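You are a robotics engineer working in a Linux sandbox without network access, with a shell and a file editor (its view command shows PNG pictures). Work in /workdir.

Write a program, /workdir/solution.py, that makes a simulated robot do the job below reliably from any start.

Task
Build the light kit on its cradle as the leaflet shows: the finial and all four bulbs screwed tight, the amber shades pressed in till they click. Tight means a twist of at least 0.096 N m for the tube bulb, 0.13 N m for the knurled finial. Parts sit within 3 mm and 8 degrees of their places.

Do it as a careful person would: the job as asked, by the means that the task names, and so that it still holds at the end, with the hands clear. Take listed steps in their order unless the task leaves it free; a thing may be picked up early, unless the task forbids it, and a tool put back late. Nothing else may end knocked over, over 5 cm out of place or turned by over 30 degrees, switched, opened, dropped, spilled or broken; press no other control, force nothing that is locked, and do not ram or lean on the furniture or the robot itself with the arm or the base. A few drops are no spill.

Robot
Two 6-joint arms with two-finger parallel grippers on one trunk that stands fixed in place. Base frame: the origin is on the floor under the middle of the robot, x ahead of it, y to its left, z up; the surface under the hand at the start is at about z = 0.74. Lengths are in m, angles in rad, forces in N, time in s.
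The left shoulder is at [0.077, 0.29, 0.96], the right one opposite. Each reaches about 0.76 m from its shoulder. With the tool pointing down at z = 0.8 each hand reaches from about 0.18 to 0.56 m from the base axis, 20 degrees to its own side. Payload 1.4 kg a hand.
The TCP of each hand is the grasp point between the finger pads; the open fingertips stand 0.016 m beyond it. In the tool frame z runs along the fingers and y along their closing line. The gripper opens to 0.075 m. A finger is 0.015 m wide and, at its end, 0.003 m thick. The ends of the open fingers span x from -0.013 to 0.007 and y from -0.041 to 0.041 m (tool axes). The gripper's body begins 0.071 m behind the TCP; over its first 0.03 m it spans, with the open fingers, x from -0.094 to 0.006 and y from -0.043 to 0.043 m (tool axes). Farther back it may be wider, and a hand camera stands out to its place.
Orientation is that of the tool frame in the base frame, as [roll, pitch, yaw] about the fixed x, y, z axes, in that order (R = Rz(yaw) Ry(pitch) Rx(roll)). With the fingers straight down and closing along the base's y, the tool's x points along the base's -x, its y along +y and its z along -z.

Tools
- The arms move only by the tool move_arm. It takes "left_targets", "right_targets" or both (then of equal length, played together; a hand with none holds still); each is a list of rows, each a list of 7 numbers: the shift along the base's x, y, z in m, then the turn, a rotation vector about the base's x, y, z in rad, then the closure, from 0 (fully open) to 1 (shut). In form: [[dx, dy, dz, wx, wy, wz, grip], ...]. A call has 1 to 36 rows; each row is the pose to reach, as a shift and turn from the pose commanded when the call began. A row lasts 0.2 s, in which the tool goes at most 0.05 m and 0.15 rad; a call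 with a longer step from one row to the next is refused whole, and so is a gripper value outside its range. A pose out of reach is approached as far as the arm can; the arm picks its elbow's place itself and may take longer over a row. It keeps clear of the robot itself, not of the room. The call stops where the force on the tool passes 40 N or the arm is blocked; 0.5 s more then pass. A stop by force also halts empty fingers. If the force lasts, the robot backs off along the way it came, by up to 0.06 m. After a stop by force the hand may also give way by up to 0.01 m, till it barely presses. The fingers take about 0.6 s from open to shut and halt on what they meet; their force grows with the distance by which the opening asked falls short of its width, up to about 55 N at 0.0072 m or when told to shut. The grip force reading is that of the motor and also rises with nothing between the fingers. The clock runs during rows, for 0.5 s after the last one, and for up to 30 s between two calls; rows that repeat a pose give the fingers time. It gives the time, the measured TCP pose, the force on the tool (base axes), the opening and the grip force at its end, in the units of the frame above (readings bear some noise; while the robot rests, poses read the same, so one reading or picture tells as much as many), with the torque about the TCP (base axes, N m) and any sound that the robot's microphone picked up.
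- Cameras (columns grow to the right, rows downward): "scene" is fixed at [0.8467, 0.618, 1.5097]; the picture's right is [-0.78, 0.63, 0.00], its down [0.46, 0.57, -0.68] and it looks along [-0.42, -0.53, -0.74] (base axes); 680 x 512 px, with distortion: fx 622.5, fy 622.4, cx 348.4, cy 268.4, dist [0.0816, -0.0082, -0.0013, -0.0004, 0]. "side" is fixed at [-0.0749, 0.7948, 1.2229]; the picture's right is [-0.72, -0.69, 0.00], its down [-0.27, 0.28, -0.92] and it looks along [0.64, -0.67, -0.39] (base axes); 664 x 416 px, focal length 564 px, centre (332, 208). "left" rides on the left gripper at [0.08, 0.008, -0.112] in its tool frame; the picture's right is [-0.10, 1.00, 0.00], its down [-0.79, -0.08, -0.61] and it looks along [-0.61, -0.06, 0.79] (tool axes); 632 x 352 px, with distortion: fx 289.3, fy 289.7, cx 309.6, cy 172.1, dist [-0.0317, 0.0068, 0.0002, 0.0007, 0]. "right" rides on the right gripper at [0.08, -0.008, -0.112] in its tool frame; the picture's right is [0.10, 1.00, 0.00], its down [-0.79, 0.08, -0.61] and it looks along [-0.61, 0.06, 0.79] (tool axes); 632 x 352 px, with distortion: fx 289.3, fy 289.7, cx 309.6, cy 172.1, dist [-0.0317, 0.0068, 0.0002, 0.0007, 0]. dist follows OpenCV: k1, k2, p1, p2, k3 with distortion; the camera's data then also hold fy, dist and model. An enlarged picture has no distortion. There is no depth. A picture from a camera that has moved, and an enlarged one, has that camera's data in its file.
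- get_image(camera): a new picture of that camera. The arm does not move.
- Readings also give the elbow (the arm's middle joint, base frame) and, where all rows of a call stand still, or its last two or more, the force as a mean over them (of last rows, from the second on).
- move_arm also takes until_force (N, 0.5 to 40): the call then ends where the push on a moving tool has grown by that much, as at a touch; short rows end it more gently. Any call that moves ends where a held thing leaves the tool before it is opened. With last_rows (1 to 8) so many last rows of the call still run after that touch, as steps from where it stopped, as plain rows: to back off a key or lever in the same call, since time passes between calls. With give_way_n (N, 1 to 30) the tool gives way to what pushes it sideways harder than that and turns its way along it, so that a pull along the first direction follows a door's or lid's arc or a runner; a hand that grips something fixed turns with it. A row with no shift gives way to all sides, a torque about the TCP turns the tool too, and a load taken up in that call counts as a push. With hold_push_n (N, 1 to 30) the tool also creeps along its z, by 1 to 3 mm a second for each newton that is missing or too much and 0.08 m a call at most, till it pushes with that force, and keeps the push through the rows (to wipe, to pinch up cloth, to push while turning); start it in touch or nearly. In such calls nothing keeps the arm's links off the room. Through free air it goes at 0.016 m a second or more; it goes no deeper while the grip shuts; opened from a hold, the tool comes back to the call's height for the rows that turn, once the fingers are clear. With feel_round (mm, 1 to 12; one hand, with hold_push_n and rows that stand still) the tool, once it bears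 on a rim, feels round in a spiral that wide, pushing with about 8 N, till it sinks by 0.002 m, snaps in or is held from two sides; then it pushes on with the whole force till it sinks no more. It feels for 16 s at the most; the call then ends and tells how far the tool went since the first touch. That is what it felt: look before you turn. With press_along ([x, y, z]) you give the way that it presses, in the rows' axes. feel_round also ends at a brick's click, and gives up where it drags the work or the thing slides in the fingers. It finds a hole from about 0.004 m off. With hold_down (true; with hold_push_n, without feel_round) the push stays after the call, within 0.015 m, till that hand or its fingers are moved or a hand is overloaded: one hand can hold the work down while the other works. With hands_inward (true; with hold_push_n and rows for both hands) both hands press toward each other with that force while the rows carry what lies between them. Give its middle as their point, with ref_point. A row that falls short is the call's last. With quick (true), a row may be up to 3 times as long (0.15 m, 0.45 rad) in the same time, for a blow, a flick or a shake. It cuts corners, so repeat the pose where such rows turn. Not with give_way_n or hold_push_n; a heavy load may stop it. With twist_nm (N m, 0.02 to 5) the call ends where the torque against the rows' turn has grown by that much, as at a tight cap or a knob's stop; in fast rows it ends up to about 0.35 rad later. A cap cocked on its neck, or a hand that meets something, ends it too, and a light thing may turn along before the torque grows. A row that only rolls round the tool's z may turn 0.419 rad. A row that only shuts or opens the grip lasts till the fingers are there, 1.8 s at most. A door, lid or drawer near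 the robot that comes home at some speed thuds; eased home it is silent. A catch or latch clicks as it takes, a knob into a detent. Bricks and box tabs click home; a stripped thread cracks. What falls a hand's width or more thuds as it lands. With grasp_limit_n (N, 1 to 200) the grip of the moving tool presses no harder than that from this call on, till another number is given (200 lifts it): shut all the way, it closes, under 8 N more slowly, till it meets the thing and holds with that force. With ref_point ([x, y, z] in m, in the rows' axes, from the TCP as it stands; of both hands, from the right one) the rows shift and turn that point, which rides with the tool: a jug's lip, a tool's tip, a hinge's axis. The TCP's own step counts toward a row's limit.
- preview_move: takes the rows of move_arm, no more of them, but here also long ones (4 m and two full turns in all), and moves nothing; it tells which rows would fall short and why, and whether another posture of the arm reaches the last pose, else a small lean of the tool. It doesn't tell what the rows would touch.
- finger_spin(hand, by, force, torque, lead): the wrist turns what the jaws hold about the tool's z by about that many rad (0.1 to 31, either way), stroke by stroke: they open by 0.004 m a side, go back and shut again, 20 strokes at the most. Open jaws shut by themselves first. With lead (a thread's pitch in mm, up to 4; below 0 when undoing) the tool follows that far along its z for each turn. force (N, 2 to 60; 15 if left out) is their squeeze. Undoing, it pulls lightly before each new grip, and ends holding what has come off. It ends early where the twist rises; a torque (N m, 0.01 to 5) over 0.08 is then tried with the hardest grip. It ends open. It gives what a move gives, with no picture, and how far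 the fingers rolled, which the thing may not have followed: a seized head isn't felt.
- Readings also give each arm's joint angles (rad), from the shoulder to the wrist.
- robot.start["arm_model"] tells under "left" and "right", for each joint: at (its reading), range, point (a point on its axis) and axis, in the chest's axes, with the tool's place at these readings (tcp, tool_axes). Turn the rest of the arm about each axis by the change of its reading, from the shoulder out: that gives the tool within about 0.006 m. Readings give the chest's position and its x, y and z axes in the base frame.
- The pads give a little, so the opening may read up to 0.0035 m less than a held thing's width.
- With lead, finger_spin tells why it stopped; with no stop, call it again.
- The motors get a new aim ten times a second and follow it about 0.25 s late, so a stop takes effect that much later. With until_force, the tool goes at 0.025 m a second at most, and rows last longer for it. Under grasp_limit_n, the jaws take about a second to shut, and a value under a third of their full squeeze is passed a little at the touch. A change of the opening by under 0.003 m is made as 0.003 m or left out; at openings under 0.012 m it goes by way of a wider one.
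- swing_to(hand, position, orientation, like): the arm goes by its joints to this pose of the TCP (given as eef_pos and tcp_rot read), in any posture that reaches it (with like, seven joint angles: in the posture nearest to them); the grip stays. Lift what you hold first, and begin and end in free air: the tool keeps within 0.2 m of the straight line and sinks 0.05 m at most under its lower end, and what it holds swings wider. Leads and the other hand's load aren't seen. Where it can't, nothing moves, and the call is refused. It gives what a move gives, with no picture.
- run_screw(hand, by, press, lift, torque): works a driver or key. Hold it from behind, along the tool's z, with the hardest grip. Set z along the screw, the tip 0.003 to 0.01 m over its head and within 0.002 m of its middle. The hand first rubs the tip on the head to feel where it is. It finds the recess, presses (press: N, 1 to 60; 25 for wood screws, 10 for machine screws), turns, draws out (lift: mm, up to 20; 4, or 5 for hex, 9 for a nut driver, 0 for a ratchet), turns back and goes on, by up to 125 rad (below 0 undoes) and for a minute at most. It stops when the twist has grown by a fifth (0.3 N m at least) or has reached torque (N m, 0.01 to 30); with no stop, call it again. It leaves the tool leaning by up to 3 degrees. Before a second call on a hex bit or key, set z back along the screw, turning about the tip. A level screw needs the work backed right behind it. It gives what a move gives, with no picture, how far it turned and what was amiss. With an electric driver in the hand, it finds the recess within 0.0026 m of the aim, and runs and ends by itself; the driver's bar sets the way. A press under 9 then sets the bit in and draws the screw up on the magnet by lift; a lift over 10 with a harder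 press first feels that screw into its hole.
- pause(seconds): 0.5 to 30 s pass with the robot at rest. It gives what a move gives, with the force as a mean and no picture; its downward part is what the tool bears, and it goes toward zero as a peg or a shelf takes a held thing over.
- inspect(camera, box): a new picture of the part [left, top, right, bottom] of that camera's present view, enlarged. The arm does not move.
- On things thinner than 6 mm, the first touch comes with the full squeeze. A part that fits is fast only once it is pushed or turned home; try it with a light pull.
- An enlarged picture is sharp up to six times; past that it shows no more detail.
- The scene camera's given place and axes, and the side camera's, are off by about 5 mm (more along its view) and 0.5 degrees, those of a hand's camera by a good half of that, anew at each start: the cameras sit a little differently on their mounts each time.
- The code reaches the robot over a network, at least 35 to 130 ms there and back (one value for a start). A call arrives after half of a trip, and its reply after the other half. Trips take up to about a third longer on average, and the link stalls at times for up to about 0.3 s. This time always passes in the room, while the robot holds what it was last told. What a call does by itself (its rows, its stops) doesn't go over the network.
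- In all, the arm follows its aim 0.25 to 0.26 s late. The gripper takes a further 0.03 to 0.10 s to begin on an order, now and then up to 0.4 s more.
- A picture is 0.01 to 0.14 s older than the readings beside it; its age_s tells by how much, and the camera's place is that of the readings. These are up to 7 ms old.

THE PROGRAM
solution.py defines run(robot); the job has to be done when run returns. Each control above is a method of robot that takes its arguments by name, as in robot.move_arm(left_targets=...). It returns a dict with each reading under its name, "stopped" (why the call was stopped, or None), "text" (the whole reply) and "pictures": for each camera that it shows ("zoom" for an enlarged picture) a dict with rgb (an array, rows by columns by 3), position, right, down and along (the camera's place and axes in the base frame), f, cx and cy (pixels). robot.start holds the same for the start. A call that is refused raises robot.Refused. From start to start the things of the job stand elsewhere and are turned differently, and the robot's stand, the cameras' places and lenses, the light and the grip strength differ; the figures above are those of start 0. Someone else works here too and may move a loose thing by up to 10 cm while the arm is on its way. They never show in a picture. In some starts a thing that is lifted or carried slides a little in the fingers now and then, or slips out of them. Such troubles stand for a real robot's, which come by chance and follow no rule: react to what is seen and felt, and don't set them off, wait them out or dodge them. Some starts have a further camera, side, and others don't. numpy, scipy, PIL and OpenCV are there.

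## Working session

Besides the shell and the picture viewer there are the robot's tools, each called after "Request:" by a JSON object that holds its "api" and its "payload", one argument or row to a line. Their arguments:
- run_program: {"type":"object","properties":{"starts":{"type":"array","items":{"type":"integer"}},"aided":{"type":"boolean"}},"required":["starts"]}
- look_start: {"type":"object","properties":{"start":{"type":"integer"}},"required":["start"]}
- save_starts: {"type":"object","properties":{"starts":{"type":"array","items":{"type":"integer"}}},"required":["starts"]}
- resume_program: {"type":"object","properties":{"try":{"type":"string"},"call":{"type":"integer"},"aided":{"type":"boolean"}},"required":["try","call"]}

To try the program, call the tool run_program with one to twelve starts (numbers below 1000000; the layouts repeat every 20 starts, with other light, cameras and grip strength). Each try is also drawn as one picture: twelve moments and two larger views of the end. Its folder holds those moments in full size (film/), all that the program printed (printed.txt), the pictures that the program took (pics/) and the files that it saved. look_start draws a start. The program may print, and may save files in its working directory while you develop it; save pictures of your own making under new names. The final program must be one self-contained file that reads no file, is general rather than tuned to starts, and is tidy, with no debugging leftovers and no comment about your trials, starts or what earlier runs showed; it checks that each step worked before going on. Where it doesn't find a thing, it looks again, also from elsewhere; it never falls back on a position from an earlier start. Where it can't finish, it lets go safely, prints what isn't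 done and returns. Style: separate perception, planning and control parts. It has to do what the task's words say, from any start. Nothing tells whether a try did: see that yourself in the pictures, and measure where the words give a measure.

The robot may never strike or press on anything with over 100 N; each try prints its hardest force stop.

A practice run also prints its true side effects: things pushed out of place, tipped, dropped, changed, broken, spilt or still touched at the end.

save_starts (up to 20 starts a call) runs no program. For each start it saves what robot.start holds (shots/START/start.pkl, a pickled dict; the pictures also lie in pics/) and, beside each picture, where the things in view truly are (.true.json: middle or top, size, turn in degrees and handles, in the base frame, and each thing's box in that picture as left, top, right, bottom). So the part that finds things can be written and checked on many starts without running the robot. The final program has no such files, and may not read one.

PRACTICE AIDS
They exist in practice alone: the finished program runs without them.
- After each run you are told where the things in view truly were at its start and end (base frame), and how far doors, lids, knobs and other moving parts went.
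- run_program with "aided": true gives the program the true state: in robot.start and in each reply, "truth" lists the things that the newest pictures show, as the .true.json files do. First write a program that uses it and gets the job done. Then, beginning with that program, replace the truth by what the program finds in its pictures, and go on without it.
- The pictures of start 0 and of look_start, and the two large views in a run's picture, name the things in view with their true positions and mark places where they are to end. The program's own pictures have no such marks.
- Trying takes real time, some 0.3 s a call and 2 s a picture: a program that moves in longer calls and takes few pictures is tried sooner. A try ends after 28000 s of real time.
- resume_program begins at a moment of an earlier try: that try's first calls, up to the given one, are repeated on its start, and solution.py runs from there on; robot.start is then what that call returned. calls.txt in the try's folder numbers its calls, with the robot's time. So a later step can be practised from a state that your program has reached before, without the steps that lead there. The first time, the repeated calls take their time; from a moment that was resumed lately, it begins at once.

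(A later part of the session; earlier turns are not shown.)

View /workdir/tmp/scene0.png

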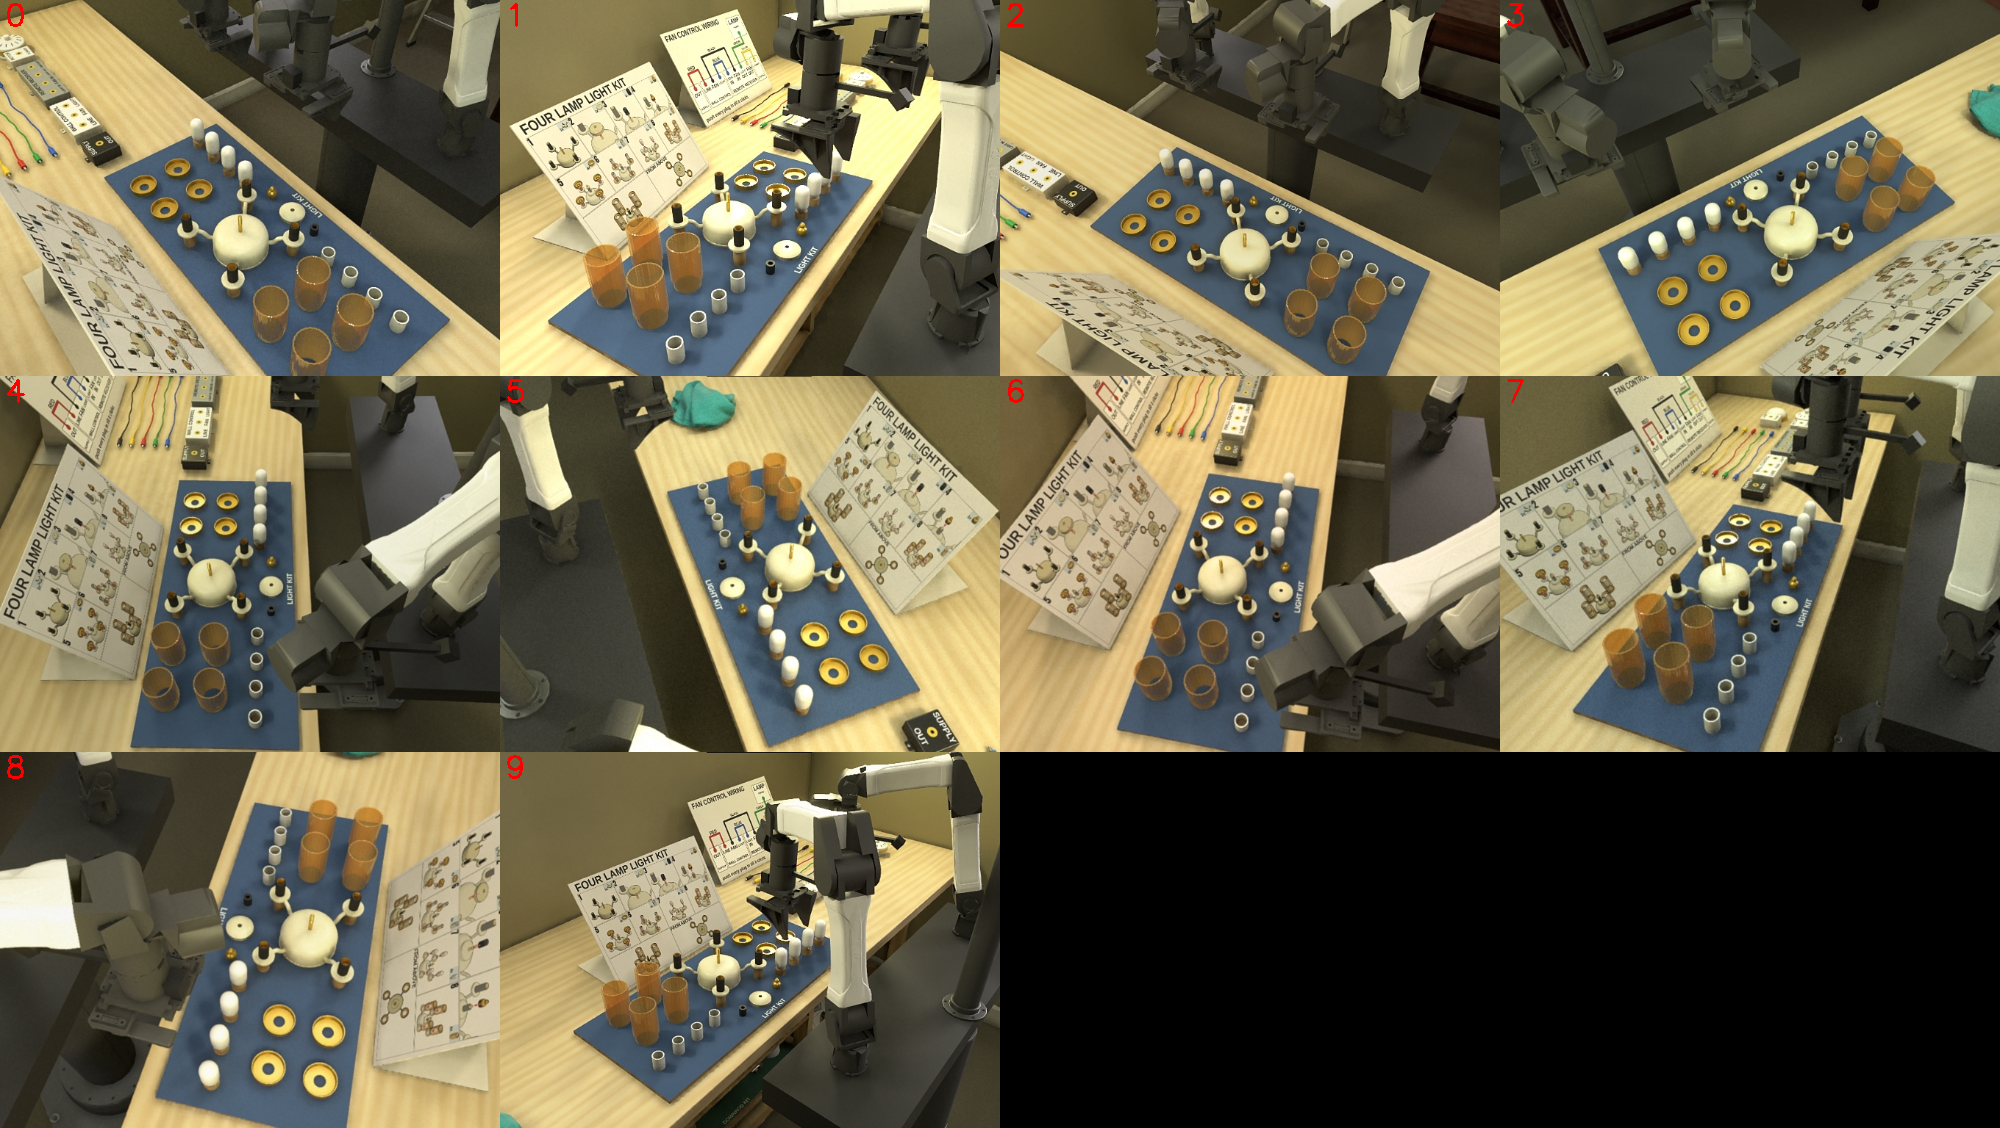

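View /workdir/tmp/scene1.png

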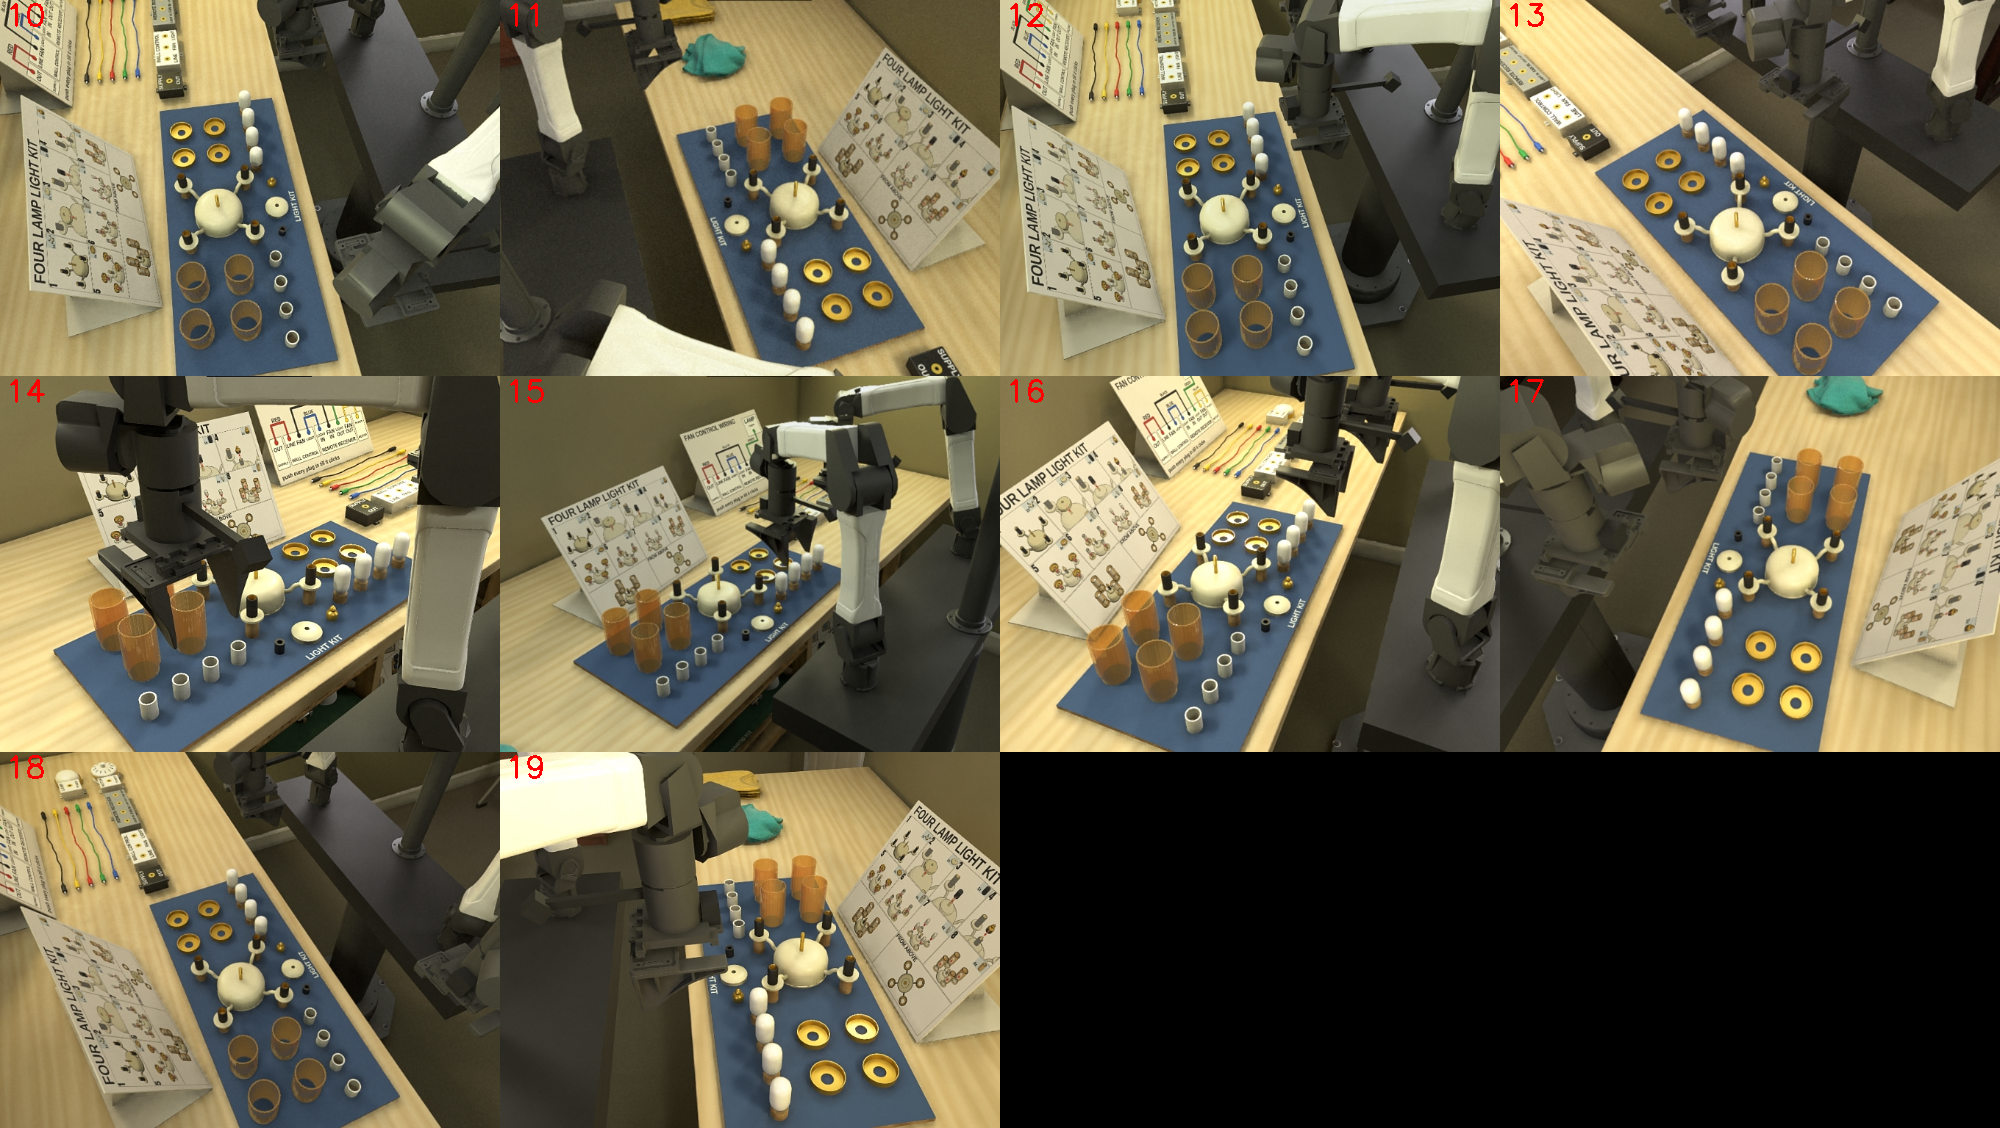

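```bash
cd /workdir; python3 -c "
import json,glob,pickle,numpy as np
for s in range(20):
    allt=set()
    for f in sorted(glob.glob(f'shots/{s}/pics/*.true.json')):
        d=json.load(open(f))
        for t in d['things']: allt.add((t['name'],tuple(t['centre']),t['yaw']))
    d=pickle.load(open(f'shots/{s}/start.pkl','rb'))
    print(s,d['left_eef_pos'],d['right_eef_pos'])
    by={}
    for n,c,y in sorted(allt): by.setdefault(n,[]).append((c,y))
    for n in by: print('   ',n,' '.join('%.3f,%.3f'%c[:2] for c,y in by[n]), 'z',by[n][0][0][2], 'yaw',[y for c,y in by[n]])
" | head -150
```

```text
0 [0.3048, 0.1343, 0.9878] [0.3071, -0.1283, 0.9877]
    amber shade 0.498,0.430 0.593,0.335 0.593,0.430 z 0.799 yaw [90.0, 90.0, 90.0]
    center cap 0.383,0.160 z 0.756 yaw [-90.0]
    finial neck 0.383,0.228 z 0.76 yaw [-90.0]
    shade cup 0.503,-0.110 0.503,-0.020 0.593,-0.110 0.593,-0.020 z 0.755 yaw [-90.0, -90.0, -90.0, -90.0]
    socket sleeve 0.413,0.296 0.413,0.354 0.413,0.412 0.413,0.470 z 0.766 yaw [-90.0, -90.0, -90.0, -90.0]
    tube bulb 0.413,-0.091 0.413,-0.028 0.413,0.035 z 0.79 yaw [90.0, 90.0, 90.0]
1 [0.2931, 0.1608, 0.9882] [0.2542, -0.1014, 1.0233]
    amber shade 0.498,0.430 0.593,0.335 0.593,0.430 z 0.799 yaw [90.0, 90.0, 90.0]
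    center cap 0.383,0.160 z 0.756 yaw [-90.0]
    finial neck 0.383,0.228 z 0.76 yaw [-90.0]
    shade cup 0.503,-0.110 0.503,-0.020 0.593,-0.110 0.593,-0.020 z 0.755 yaw [-90.0, -90.0, -90.0, -90.0]
    socket sleeve 0.413,0.296 0.413,0.354 0.413,0.412 0.413,0.470 z 0.766 yaw [-90.0, -90.0, -90.0, -90.0]
    tube bulb 0.413,-0.091 0.413,-0.028 0.413,0.035 z 0.79 yaw [90.0, 90.0, 90.0]
2 [0.2929, 0.1616, 0.9896] [0.312, -0.1108, 0.9876]
    amber shade 0.498,0.430 0.593,0.335 0.593,0.430 z 0.799 yaw [90.0, 90.0, 90.0]
    center cap 0.383,0.160 z 0.756 yaw [-90.0]
    finial neck 0.383,0.228 z 0.76 yaw [-90.0]
    shade cup 0.503,-0.110 0.503,-0.020 0.593,-0.110 0.593,-0.020 z 0.755 yaw [-90.0, -90.0, -90.0, -90.0]
    socket sleeve 0.413,0.296 0.413,0.354 0.413,0.412 0.413,0.470 z 0.766 yaw [-90.0, -90.0, -90.0, -90.0]
    tube bulb 0.413,-0.091 0.413,-0.028 0.413,0.035 z 0.79 yaw [90.0, 90.0, 90.0]
3 [0.2972, 0.1489, 0.9879] [0.3, -0.145, 0.9876]
    amber shade 0.498,0.430 0.593,0.335 0.593,0.430 z 0.799 yaw [90.0, 90.0, 90.0]
    center cap 0.383,0.160 z 0.756 yaw [-90.0]
    finial neck 0.383,0.228 z 0.76 yaw [-90.0]
    shade cup 0.503,-0.110 0.503,-0.020 0.593,-0.110 0.593,-0.020 z 0.755 yaw [-90.0, -90.0, -90.0, -90.0]
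    socket sleeve 0.413,0.296 0.413,0.354 0.413,0.412 0.413,0.470 z 0.766 yaw [-90.0, -90.0, -90.0, -90.0]
    tube bulb 0.413,-0.091 0.413,-0.028 0.413,0.035 z 0.79 yaw [90.0, 90.0, 90.0]
4 [0.2563, 0.4693, 0.9866] [0.3012, -0.1424, 1.0107]
    amber shade 0.498,0.430 0.593,0.335 0.593,0.430 z 0.799 yaw [90.0, 90.0, 90.0]
    center cap 0.383,0.160 z 0.756 yaw [-90.0]
    finial neck 0.383,0.228 z 0.76 yaw [-90.0]
    shade cup 0.503,-0.110 0.503,-0.020 0.593,-0.110 0.593,-0.020 z 0.755 yaw [-90.0, -90.0, -90.0, -90.0]
    socket sleeve 0.413,0.296 0.413,0.354 0.413,0.412 0.413,0.470 z 0.766 yaw [-90.0, -90.0, -90.0, -90.0]
    tube bulb 0.413,-0.091 0.413,-0.028 0.413,0.035 z 0.79 yaw [90.0, 90.0, 90.0]
5 [0.2571, 0.471, 0.9882] [0.267, -0.4543, 0.9853]
    amber shade 0.498,0.430 0.593,0.335 0.593,0.430 z 0.799 yaw [90.0, 90.0, 90.0]
    center cap 0.383,0.160 z 0.756 yaw [-90.0]
    finial neck 0.383,0.228 z 0.76 yaw [-90.0]
    shade cup 0.503,-0.110 0.503,-0.020 0.593,-0.110 0.593,-0.020 z 0.755 yaw [-90.0, -90.0, -90.0, -90.0]
    socket sleeve 0.413,0.296 0.413,0.354 0.413,0.412 0.413,0.470 z 0.766 yaw [-90.0, -90.0, -90.0, -90.0]
    tube bulb 0.413,-0.091 0.413,-0.028 0.413,0.035 z 0.79 yaw [90.0, 90.0, 90.0]
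6 [0.2563, 0.4695, 0.9867] [0.2666, -0.4542, 0.9852]
    amber shade 0.498,0.430 0.593,0.335 0.593,0.430 z 0.799 yaw [90.0, 90.0, 90.0]
    center cap 0.383,0.160 z 0.756 yaw [-90.0]
    finial neck 0.383,0.228 z 0.76 yaw [-90.0]
    shade cup 0.503,-0.110 0.503,-0.020 0.593,-0.110 0.593,-0.020 z 0.755 yaw [-90.0, -90.0, -90.0, -90.0]
    socket sleeve 0.413,0.296 0.413,0.354 0.413,0.412 0.413,0.470 z 0.766 yaw [-90.0, -90.0, -90.0, -90.0]
    tube bulb 0.413,-0.091 0.413,-0.028 0.413,0.035 z 0.79 yaw [90.0, 90.0, 90.0]
7 [0.2937, 0.1589, 1.0265] [0.3127, -0.1148, 0.988]
    amber shade 0.498,0.430 0.593,0.335 0.593,0.430 z 0.799 yaw [90.0, 90.0, 90.0]
    center cap 0.383,0.160 z 0.756 yaw [-90.0]
    finial neck 0.383,0.228 z 0.76 yaw [-90.0]
    shade cup 0.503,-0.110 0.503,-0.020 0.593,-0.110 0.593,-0.020 z 0.755 yaw [-90.0, -90.0, -90.0, -90.0]
    socket sleeve 0.413,0.296 0.413,0.354 0.413,0.412 0.413,0.470 z 0.766 yaw [-90.0, -90.0, -90.0, -90.0]
    tube bulb 0.413,-0.091 0.413,-0.028 0.413,0.035 z 0.79 yaw [90.0, 90.0, 90.0]
8 [0.2567, 0.4701, 0.986] [0.3081, -0.1352, 0.9897]
    amber shade 0.498,0.430 0.593,0.335 0.593,0.430 z 0.799 yaw [90.0, 90.0, 90.0]
    center cap 0.383,0.160 z 0.756 yaw [-90.0]
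    finial neck 0.383,0.228 z 0.76 yaw [-90.0]
    shade cup 0.503,-0.110 0.503,-0.020 0.593,-0.110 0.593,-0.020 z 0.755 yaw [-90.0, -90.0, -90.0, -90.0]
    socket sleeve 0.413,0.296 0.413,0.354 0.413,0.412 0.413,0.470 z 0.766 yaw [-90.0, -90.0, -90.0, -90.0]
    tube bulb 0.413,-0.091 0.413,-0.028 0.413,0.035 z 0.79 yaw [90.0, 90.0, 90.0]
9 [0.3061, 0.1315, 0.9882] [0.3078, -0.1351, 0.9897]
    amber shade 0.498,0.430 0.593,0.335 0.593,0.430 z 0.799 yaw [90.0, 90.0, 90.0]
    center cap 0.383,0.160 z 0.756 yaw [-90.0]
    finial neck 0.383,0.228 z 0.76 yaw [-90.0]
    shade cup 0.503,-0.110 0.503,-0.020 0.593,-0.110 0.593,-0.020 z 0.755 yaw [-90.0, -90.0, -90.0, -90.0]
    socket sleeve 0.413,0.296 0.413,0.354 0.413,0.412 0.413,0.470 z 0.766 yaw [-90.0, -90.0, -90.0, -90.0]
    tube bulb 0.413,-0.091 0.413,-0.028 0.413,0.035 z 0.79 yaw [90.0, 90.0, 90.0]
10 [0.255, 0.4675, 1.0159] [0.2607, -0.0804, 0.9881]
    amber shade 0.498,0.430 0.593,0.335 0.593,0.430 z 0.799 yaw [90.0, 90.0, 90.0]
    center cap 0.383,0.160 z 0.756 yaw [-90.0]
    finial neck 0.383,0.228 z 0.76 yaw [-90.0]
    shade cup 0.503,-0.110 0.503,-0.020 0.593,-0.110 0.593,-0.020 z 0.755 yaw [-90.0, -90.0, -90.0, -90.0]
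    socket sleeve 0.413,0.296 0.413,0.354 0.413,0.412 0.413,0.470 z 0.766 yaw [-90.0, -90.0, -90.0, -90.0]
    tube bulb 0.413,-0.091 0.413,-0.028 0.413,0.035 z 0.79 yaw [90.0, 90.0, 90.0]
11 [0.2566, 0.4693, 0.9876] [0.2668, -0.4537, 0.9865]
    amber shade 0.498,0.430 0.593,0.335 0.593,0.430 z 0.799 yaw [90.0, 90.0, 90.0]
    center cap 0.383,0.160 z 0.756 yaw [-90.0]
    finial neck 0.383,0.228 z 0.76 yaw [-90.0]
    shade cup 0.503,-0.110 0.503,-0.020 0.593,-0.110 0.593,-0.020 z 0.755 yaw [-90.0, -90.0, -90.0, -90.0]
    socket sleeve 0.413,0.296 0.413,0.354 0.413,0.412 0.413,0.470 z 0.766 yaw [-90.0, -90.0, -90.0, -90.0]
    tube bulb 0.413,-0.091 0.413,-0.028 0.413,0.035 z 0.79 yaw [90.0, 90.0, 90.0]
12 [0.2964, 0.154, 0.9882] [0.2489, -0.1107, 1.0223]
    amber shade 0.498,0.430 0.593,0.335 0.593,0.430 z 0.799 yaw [90.0, 90.0, 90.0]
    center cap 0.383,0.160 z 0.756 yaw [-90.0]
    finial neck 0.383,0.228 z 0.76 yaw [-90.0]
    shade cup 0.503,-0.110 0.503,-0.020 0.593,-0.110 0.593,-0.020 z 0.755 yaw [-90.0, -90.0, -90.0, -90.0]
    socket sleeve 0.413,0.296 0.413,0.354 0.413,0.412 0.413,0.470 z 0.766 yaw [-90.0, -90.0, -90.0, -90.0]
    tube bulb 0.413,-0.091 0.413,-0.028 0.413,0.035 z 0.79 yaw [90.0, 90.0, 90.0]
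13 [0.3032, 0.1431, 0.988] [0.3017, -0.1484, 0.9899]
    amber shade 0.498,0.430 0.593,0.335 0.593,0.430 z 0.799 yaw [90.0, 90.0, 90.0]
    center cap 0.383,0.160 z 0.756 yaw [-90.0]
    finial neck 0.383,0.228 z 0.76 yaw [-90.0]
    shade cup 0.503,-0.110 0.503,-0.020 0.593,-0.110 0.593,-0.020 z 0.755 yaw [-90.0, -90.0, -90.0, -90.0]
    socket sleeve 0.413,0.296 0.413,0.354 0.413,0.412 0.413,0.470 z 0.766 yaw [-90.0, -90.0, -90.0, -90.0]
    tube bulb 0.413,-0.091 0.413,-0.028 0.413,0.035 z 0.79 yaw [90.0, 90.0, 90.0]
14 [0.2543, 0.4674, 1.0308] [0.2603, -0.0821, 0.9877]
    amber shade 0.498,0.430 0.593,0.335 0.593,0.430 z 0.799 yaw [90.0, 90.0, 90.0]
    center cap 0.383,0.160 z 0.756 yaw [-90.0]
    finial neck 0.383,0.228 z 0.76 yaw [-90.0]
    shade cup 0.503,-0.110 0.503,-0.020 0.593,-0.110 0.593,-0.020 z 0.755 yaw [-90.0, -90.0, -90.0, -90.0]
    socket sleeve 0.413,0.296 0.413,0.354 0.413,0.412 0.413,0.470 z 0.766 yaw [-90.0, -90.0, -90.0, -90.0]
    tube bulb 0.413,-0.091 0.413,-0.028 0.413,0.035 z 0.79 yaw [90.0, 90.0, 90.0]
15 [0.2938, 0.1617, 0.9877] [0.3072, -0.1376, 0.9896]
    amber shade 0.498,0.430 0.593,0.335 0.593,0.430 z 0.799 yaw [90.0, 90.0, 90.0]
    center cap 0.383,0.160 z 0.756 yaw [-90.0]
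    finial neck 0.383,0.228 z 0.76 yaw [-90.0]
    shade cup 0.503,-0.110 0.503,-0.020 0.593,-0.110 0.593,-0.020 z 0.755 yaw [-90.0, -90.0, -90.0, -90.0]
    socket sleeve 0.413,0.296 0.413,0.354 0.413,0.412 0.413,0.470 z 0.766 yaw [-90.0, -90.0, -90.0, -90.0]
    tube bulb 0.413,-0.091 0.413,-0.028 0.413,0.035 z 0.79 yaw [90.0, 90.0, 90.0]
16 [0.2954, 0.1485, 1.0248] [0.2545, -0.1013, 1.0169]
    amber shade 0.498,0.430 0.593,0.335 0.593,0.430 z 0.799 yaw [90.0, 90.0, 90.0]
    center cap 0.383,0.160 z 0.756 yaw [-90.0]
    finial neck 0.383,0.228 z 0.76 yaw [-90.0]
    shade cup 0.503,-0.110 0.503,-0.020 0.593,-0.110 0.593,-0.020 z 0.755 yaw [-90.0, -90.0, -90.0, -90.0]
    socket sleeve 0.413,0.296 0.413,0.354 0.413,0.412 0.413,0.470 z 0.766 yaw [-90.0, -90.0, -90.0, -90.0]
    tube bulb 0.413,-0.091 0.413,-0.028 0.413,0.035 z 0.79 yaw [90.0, 90.0, 90.0]
17 [0.2928, 0.1591, 0.9889] [0.2551, -0.1, 1.028]
    amber shade 0.498,0.430 0.593,0.335 0.593,0.430 z 0.799 yaw [90.0, 90.0, 90.0]
    center cap 0.383,0.160 z 0.756 yaw [-90.0]
    finial neck 0.383,0.228 z 0.76 yaw [-90.0]
    shade cup 0.503,-0.110 0.503,-0.020 0.593,-0.110 0.593,-0.020 z 0.755 yaw [-90.0, -90.0, -90.0, -90.0]
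    socket sleeve 0.413,0.296 0.413,0.354 0.413,0.412 0.413,0.470 z 0.766 yaw [-90.0, -90.0, -90.0, -90.0]
    tube bulb 0.413,-0.091 0.413,-0.028 0.413,0.035 z 0.79 yaw [90.0, 90.0, 90.0]
18 [0.2552, 0.4672, 1.0283] [0.3045, -0.1359, 0.988]
    amber shade 0.498,0.430 0.593,0.335 0.593,0.430 z 0.799 yaw [90.0, 90.0, 90.0]
    center cap 0.383,0.160 z 0.756 yaw [-90.0]
    finial neck 0.383,0.228 z 0.76 yaw [-90.0]
    shade cup 0.503,-0.110 0.503,-0.020 0.593,-0.110 0.593,-0.020 z 0.755 yaw [-90.0, -90.0, -90.0, -90.0]
    socket sleeve 0.413,0.296 0.413,0.354 0.413,0.412 0.413,0.470 z 0.766 yaw [-90.0, -90.0, -90.0, -90.0]
    tube bulb 0.413,-0.091 0.413,-0.028 0.413,0.035 z 0.79 yaw [90.0, 90.0, 90.0]
19 [0.2573, 0.4707, 0.9873] [0.2505, -0.1109, 1.0216]
    amber shade 0.498,0.430 0.593,0.335 0.593,0.430 z 0.799 yaw [90.0, 90.0, 90.0]
    center cap 0.383,0.160 z 0.756 yaw [-90.0]
    finial neck 0.383,0.228 z 0.76 yaw [-90.0]
    shade cup 0.503,-0.110 0.503,-0.020 0.593,-0.110 0.593,-0.020 z 0.755 yaw [-90.0, -90.0, -90.0, -90.0]
    socket sleeve 0.413,0.296 0.413,0.354 0.413,0.412 0.413,0.470 z 0.766 yaw [-90.0, -90.0, -90.0, -90.0]
    tube bulb 0.413,-0.091 0.413,-0.028 0.413,0.035 z 0.79 yaw [90.0, 90.0, 90.0]
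```

```bash
cd /workdir; cat > solution.py <<'EOF'
import numpy as np, pickle
from PIL import Image
def run(robot):
    s=robot.start
    print([a for a in dir(robot) if not a.startswith('_')])
    def z(cam,box,name):
        r=robot.inspect(camera=cam,box=box)
        p=r['pictures']['zoom']
        print(name,{k:(v.shape if k=='rgb' else v) for k,v in p.items()})
        print(r['text'])
        Image.fromarray(p['rgb']).save(name+'.png')
    z('scene',[10,80,330,350],'leaf')
    z('scene',[10,120,170,260],'leaf_a')
    z('scene',[130,90,290,230],'leaf_b')
    z('scene',[70,210,230,350],'leaf_c')
    z('scene',[170,170,330,310],'leaf_d')
    z('scene',[220,220,430,380],'body')
    z('scene',[100,290,350,500],'shades')
    z('scene',[310,190,480,330],'bulbs')
EOF
```

```text
(no output)
```

Request:
{"api": "run_program", "payload": {
  "starts": [1],
  "aided": true
}}

```text
start 1: the program ran to its end; ended at 2 s after 8 calls; force stops 0; side effects: none; picture: runs/002_start1/film.png
truly, at the start (base frame, m): shade cup middle [0.593, -0.02, 0.755], turned -90.0 degrees; socket sleeve middle [0.413, 0.47, 0.766], turned -90.0 degrees; shade cup middle [0.593, -0.11, 0.755], turned -90.0 degrees; socket sleeve middle [0.413, 0.412, 0.766], turned -90.0 degrees; shade cup middle [0.503, -0.02, 0.755], turned -90.0 degrees; socket sleeve middle [0.413, 0.354, 0.766], turned -90.0 degrees; shade cup middle [0.503, -0.11, 0.755], turned -90.0 degrees; socket sleeve middle [0.413, 0.296, 0.766], turned -90.0 degrees; center cap middle [0.383, 0.16, 0.756], turned -90.0 degrees; finial neck middle [0.383, 0.228, 0.76], turned -90.0 degrees; tube bulb middle [0.413, 0.035, 0.79], turned 90.0 degrees; amber shade middle [0.593, 0.43, 0.799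], turned 90.0 degrees; tube bulb middle [0.413, -0.028, 0.79], turned 90.0 degrees; amber shade middle [0.593, 0.335, 0.799], turned 90.0 degrees; tube bulb middle [0.413, -0.091, 0.79], turned 90.0 degrees; amber shade middle [0.498, 0.43, 0.799], turned 90.0 degrees
truly, at the end (base frame, m): shade cup middle [0.593, -0.02, 0.755], turned -90.0 degrees; socket sleeve middle [0.413, 0.47, 0.766], turned -90.0 degrees; shade cup middle [0.593, -0.11, 0.755], turned -90.0 degrees; socket sleeve middle [0.413, 0.412, 0.766], turned -90.0 degrees; shade cup middle [0.503, -0.02, 0.755], turned -90.0 degrees; socket sleeve middle [0.413, 0.354, 0.766], turned -90.0 degrees; shade cup middle [0.503, -0.11, 0.755], turned -90.0 degrees; socket sleeve middle [0.413, 0.296, 0.766], turned -90.0 degrees; center cap middle [0.383, 0.16, 0.756], turned -90.0 degrees; finial neck middle [0.383, 0.228, 0.76], turned -90.0 degrees; tube bulb middle [0.413, 0.035, 0.79], turned 90.0 degrees; amber shade middle [0.593, 0.43, 0.799], turned 90.0 degrees; tube bulb middle [0.413, -0.028, 0.79], turned 90.0 degrees; amber shade middle [0.593, 0.335, 0.799], turned 90.0 degrees; tube bulb middle [0.413, -0.091, 0.79], turned 90.0 degrees; amber shade middle [0.498, 0.43, 0.799], turned 90.0 degrees
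['Refused', 'start']
leaf {'position': array([0.0637, 0.7998, 1.3451]), 'right': array([-0.8542, -0.52  ,  0.    ]), 'down': array([-0.2881,  0.4732, -0.8325]), 'along': array([ 0.4329, -0.7111, -0.554 ]), 'f': 1189.8, 'cx': 670.9, 'cy': 357.2, 'age_s': 0.099, 'rgb': (513, 680, 3)}
1.91 times; it has an f, cx and cy of its own
leaf_a {'position': array([0.0637, 0.7998, 1.3451]), 'right': array([-0.8542, -0.52  ,  0.    ]), 'down': array([-0.2881,  0.4732, -0.8325]), 'along': array([ 0.4329, -0.7111, -0.554 ]), 'f': 2303.5, 'cx': 1278.5, 'cy': 542.9, 'age_s': 0.103, 'rgb': (513, 680, 3)}
3.70 times; it has an f, cx and cy of its own
leaf_b {'position': array([0.0637, 0.7998, 1.3451]), 'right': array([-0.8542, -0.52  ,  0.    ]), 'down': array([-0.2881,  0.4732, -0.8325]), 'along': array([ 0.4329, -0.7111, -0.554 ]), 'f': 2296.7, 'cx': 845.8, 'cy': 653.0, 'age_s': 0.107, 'rgb': (513, 680, 3)}
3.69 times; it has an f, cx and cy of its own
leaf_c {'position': array([0.0637, 0.7998, 1.3451]), 'right': array([-0.8542, -0.52  ,  0.    ]), 'down': array([-0.2881,  0.4732, -0.8325]), 'along': array([ 0.4329, -0.7111, -0.554 ]), 'f': 2288.5, 'cx': 1060.7, 'cy': 213.9, 'age_s': 0.101, 'rgb': (513, 680, 3)}
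3.68 times; it has an f, cx and cy of its own
leaf_d {'position': array([0.0637, 0.7998, 1.3451]), 'right': array([-0.8542, -0.52  ,  0.    ]), 'down': array([-0.2881,  0.4732, -0.8325]), 'along': array([ 0.4329, -0.7111, -0.554 ]), 'f': 2284.4, 'cx': 698.9, 'cy': 360.3, 'age_s': 0.091, 'rgb': (513, 680, 3)}
3.67 times; it has an f, cx and cy of its own
body {'position': array([0.0637, 0.7998, 1.3451]), 'right': array([-0.8542, -0.52  ,  0.    ]), 'down': array([-0.2881,  0.4732, -0.8325]), 'along': array([ 0.4329, -0.7111, -0.554 ]), 'f': 1999.2, 'cx': 414.5, 'cy': 155.2, 'age_s': 0.095, 'rgb': (513, 680, 3)}
3.21 times; it has an f, cx and cy of its own
shades {'position': array([0.0637, 0.7998, 1.3451]), 'right': array([-0.8542, -0.52  ,  0.    ]), 'down': array([-0.2881,  0.4732, -0.8325]), 'along': array([ 0.4329, -0.7111, -0.554 ]), 'f': 1534.7, 'cx': 640.3, 'cy': -52.9, 'age_s': 0.106, 'rgb': (513, 680, 3)}
2.47 times; it has an f, cx and cy of its own
bulbs {'position': array([0.0637, 0.7998, 1.3451]), 'right': array([-0.8542, -0.52  ,  0.    ]), 'down': array([-0.2881,  0.4732, -0.8325]), 'along': array([ 0.4329, -0.7111, -0.554 ]), 'f': 2283.1, 'cx': 169.7, 'cy': 287.1, 'age_s': 0.106, 'rgb': (513, 680, 3)}
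3.67 times; it has an f, cx and cy of its own
```

```bash
cd /workdir; ls -R runs/002_start1 | head -50; cd runs/002_start1; python3 -c "
import cv2,numpy as np,glob
f=lambda n: cv2.imread(glob.glob('**/'+n+'.png',recursive=True)[0])
cv2.imwrite('/workdir/tmp/a.png',np.vstack([np.hstack([f('leaf_a'),f('leaf_b')]),np.hstack([f('leaf_c'),f('leaf_d')])]))
cv2.imwrite('/workdir/tmp/b.png',np.vstack([np.hstack([f('leaf'),f('body')]),np.hstack([f('shades'),f('bulbs')])]))
"
```

```text
runs/002_start1:
body.png
bulbs.png
calls.txt
film
film.png
leaf.png
leaf_a.png
leaf_b.png
leaf_c.png
leaf_d.png
pics
printed.txt
shades.png
solution.py

runs/002_start1/film:
00_0s.png
01_0s.png
02_0s.png
03_0s.png
04_0s.png
05_0s.png
06_2s.png
07_2s.png
08_2s.png
09_2s.png
10_2s.png
11_2s.png

runs/002_start1/pics:
000_left.json
000_left.png
000_right.json
000_right.png
000_scene.json
000_scene.png
000_side.json
000_side.png
001_zoom.json
001_zoom.png
002_zoom.json
002_zoom.png
003_zoom.json
003_zoom.png
004_zoom.json
004_zoom.png
005_zoom.json
005_zoom.png
006_zoom.json
```

View /workdir/tmp/a.png

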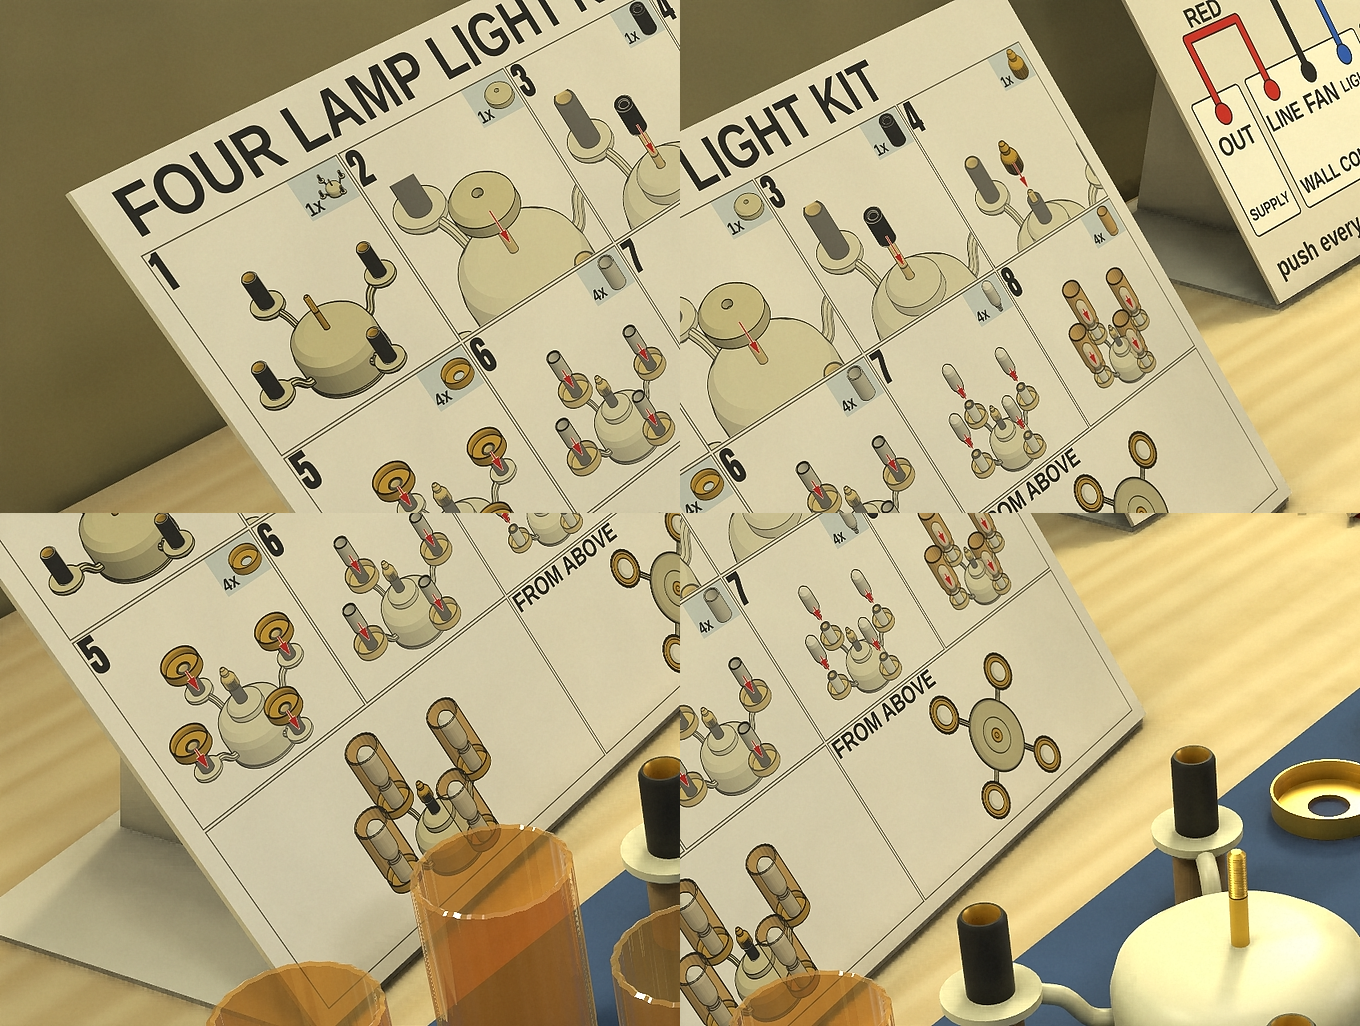

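View /workdir/tmp/b.png

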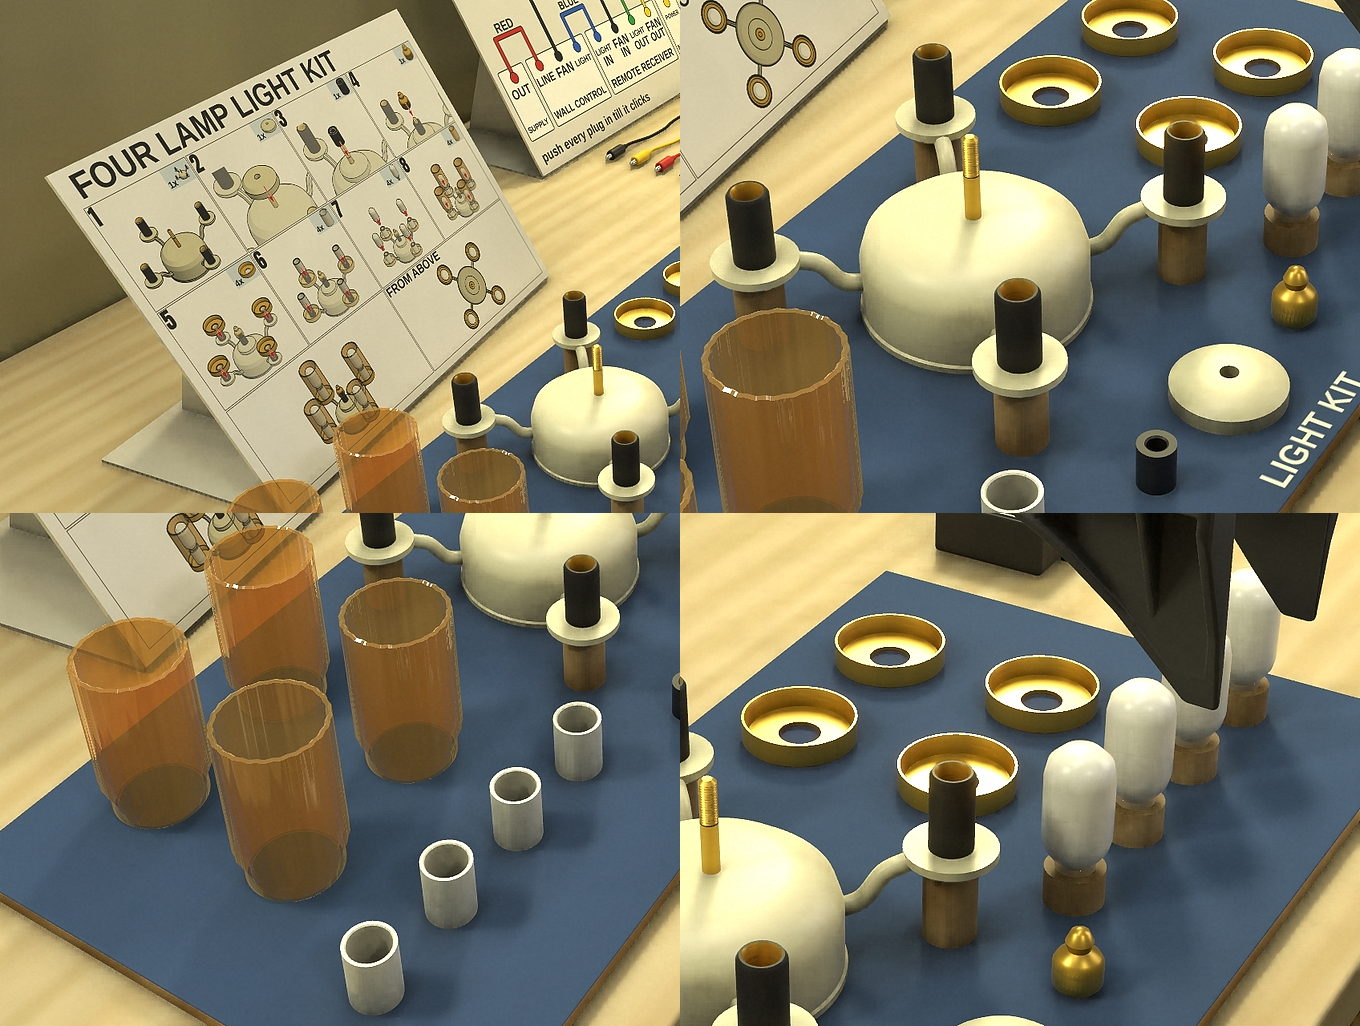

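```bash
mkdir -p /workdir/dev; cd /workdir; cat > dev/util.py <<'EOF'
import numpy as np, cv2, json, glob, pickle
from scipy.spatial.transform import Rotation as Rot
np.set_printoptions(precision=4,suppress=True,linewidth=160)
def load(path):
    p=json.load(open(path.replace('.png','.json')))
    p['rgb']=cv2.imread(path)[:,:,::-1].copy()
    return p
def RC(p):
    R=np.array([p['right'],p['down'],p['along']],float).T
    u,s,vt=np.linalg.svd(R)
    return u@vt,np.array(p['position'],float)
def K(p): return np.array([[p['f'],0,p['cx']],[0,p.get('fy',p['f']),p['cy']],[0,0,1.]])
def D(p): return np.array(p.get('dist',[0]*5),float)
def proj(p,X):
    R,C=RC(p); X=(np.atleast_2d(X)-C)@R
    return cv2.projectPoints(X.reshape(-1,1,3),np.zeros(3),np.zeros(3),K(p),D(p))[0].reshape(-1,2)
def ray(p,uv):
    R,C=RC(p); n=cv2.undistortPoints(np.array(uv,float).reshape(-1,1,2),K(p),D(p)).reshape(-1,2)
    d=np.c_[n,np.ones(len(n))]@R.T
    return C,d/np.linalg.norm(d,axis=1)[:,None]
def onz(p,uv,z):
    C,d=ray(p,uv); return C+d*((z-C[2])/d[:,2])[:,None]
def tri(obs):
    A=np.zeros((3,3));b=np.zeros(3)
    for p,uv in obs:
        C,d=ray(p,uv); M=np.eye(3)-np.outer(d[0],d[0]); A+=M;b+=M@C
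    return np.linalg.solve(A,b)
def sheet(ims,path,cols=2,size=None):
    if size: ims=[cv2.resize(i,size,interpolation=cv2.INTER_AREA) for i in ims]
    h=max(i.shape[0] for i in ims);w=max(i.shape[1] for i in ims)
    rows=-(-len(ims)//cols)
    out=np.zeros((rows*h,cols*w,3),np.uint8)
    for k,i in enumerate(ims): out[k//cols*h:k//cols*h+i.shape[0],k%cols*w:k%cols*w+i.shape[1]]=i
    cv2.imwrite(path,out[:,:,::-1])
EOF
python3 -c "
import sys; sys.path.insert(0,'dev')
from util import *
a=load('shots/0/pics/000_scene.png'); b=load('shots/0/pics/000_side.png'); z=load('runs/002_start1/pics/006_zoom.png')
print('stud',tri([(a,(327,295)),(b,(335,224)),(z,(291,136))]))
print('NL',tri([(a,(400,309)),(b,(336,259)),(z,(338,290))]))
print('FL',tri([(a,(316,363)),(b,(273,221)),(z,(68,191))]))
print('FR',tri([(a,(253,295)),(z,(252,51))]))
print('NR',tri([(b,(397,221)),(z,(506,129))]))
print('cap',tri([(a,(397,286)),(b,(399,287)),(z,(549,371))]))
print('neck',tri([(a,(427,309)),(b,(371,299)),(z,(476,442))]))
print('finial',tri([(b,(424,269)),(z,(616,270))]))
"

```

```text
stud [0.5183 0.1633 0.8366]
NL [0.4459 0.237  0.8234]
FL [0.5929 0.2388 0.8322]
FR [0.5929 0.0856 0.8244]
NR [0.4236 0.127  0.8533]
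cap [0.3806 0.1639 0.7625]
neck [0.3808 0.2317 0.7708]
finial [0.3739 0.1111 0.7804]
```

```bash
cd /workdir; cat > solution.py <<'EOF'
import numpy as np, pickle, time
from scipy.spatial.transform import Rotation as Rot
np.set_printoptions(precision=4,suppress=True,linewidth=160)
R0=np.diag([-1.,1,-1])
def ori(psi,th): return Rot.from_euler('ZY',[np.radians(psi),-np.radians(th)]).as_matrix()@R0
LOG=[]
def run(robot):
    st=dict(robot.start); h='left'
    def pose(r): return np.array(r[h+'_eef_pos']),Rot.from_euler('xyz',r[h+'_tcp_rot']).as_matrix()
    cp,cR=pose(st)
    def move(p,R,g=0,hold=0,n=None,**kw):
        nonlocal cp,cR
        d=np.array(p)-cp; w=Rot.from_matrix(R@cR.T).as_rotvec()
        n=n or int(max(1,np.ceil(np.linalg.norm(d)/0.03),np.ceil(np.linalg.norm(w)/0.1)))
        rows=[list(d*k/n)+list(w*k/n)+[g] for k in range(1,n+1)]
        rows+=[rows[-1]]*hold
        t=time.time()
        r=robot.move_arm(left_targets=rows,**kw)
        cp,cR=np.array(p,float),R
        mp,mR=pose(r)
        print('t %.1f real %.2f'%(r['time'],time.time()-t),'d',d*1000,'err',(mp-cp)*1000,np.degrees(Rot.from_matrix(mR@cR.T).as_rotvec()).round(2),'F',r[h+'_contact_force'],r[h+'_ft_torque'],r['stopped'],list(r['pictures']))
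        LOG.append((cp,cR,{k:v for k,v in r.items() if k!='pictures'}))
        return r
    r=move([0.45,0.2,0.93],ori(-15,15))
    print(r['text']); print(r.keys())
    for k in range(2):
        t=time.time(); r=robot.pause(seconds=2); print(r[h+'_eef_pos'],r[h+'_tcp_rot'],r[h+'_contact_force'],time.time()-t)
    t=time.time(); r=robot.get_image(camera='left'); print(time.time()-t,r.keys(),r['text'])
    t=time.time(); r=robot.inspect(camera='left',box=[200,100,420,280]); print(time.time()-t,r['pictures']['zoom']['rgb'].shape,r['text'])
    for ax in range(3):
        for s in [1]*6+[-1]*10:
            d=np.zeros(3); d[ax]=0.002*s
            move(cp+d,cR)
    r=robot.preview_move(left_targets=[[0.15,-0.1,-0.05,0,0,0,0]]); print(r)
    pickle.dump(LOG,open('log.pkl','wb'))
EOF
```

```text
(no output)
```

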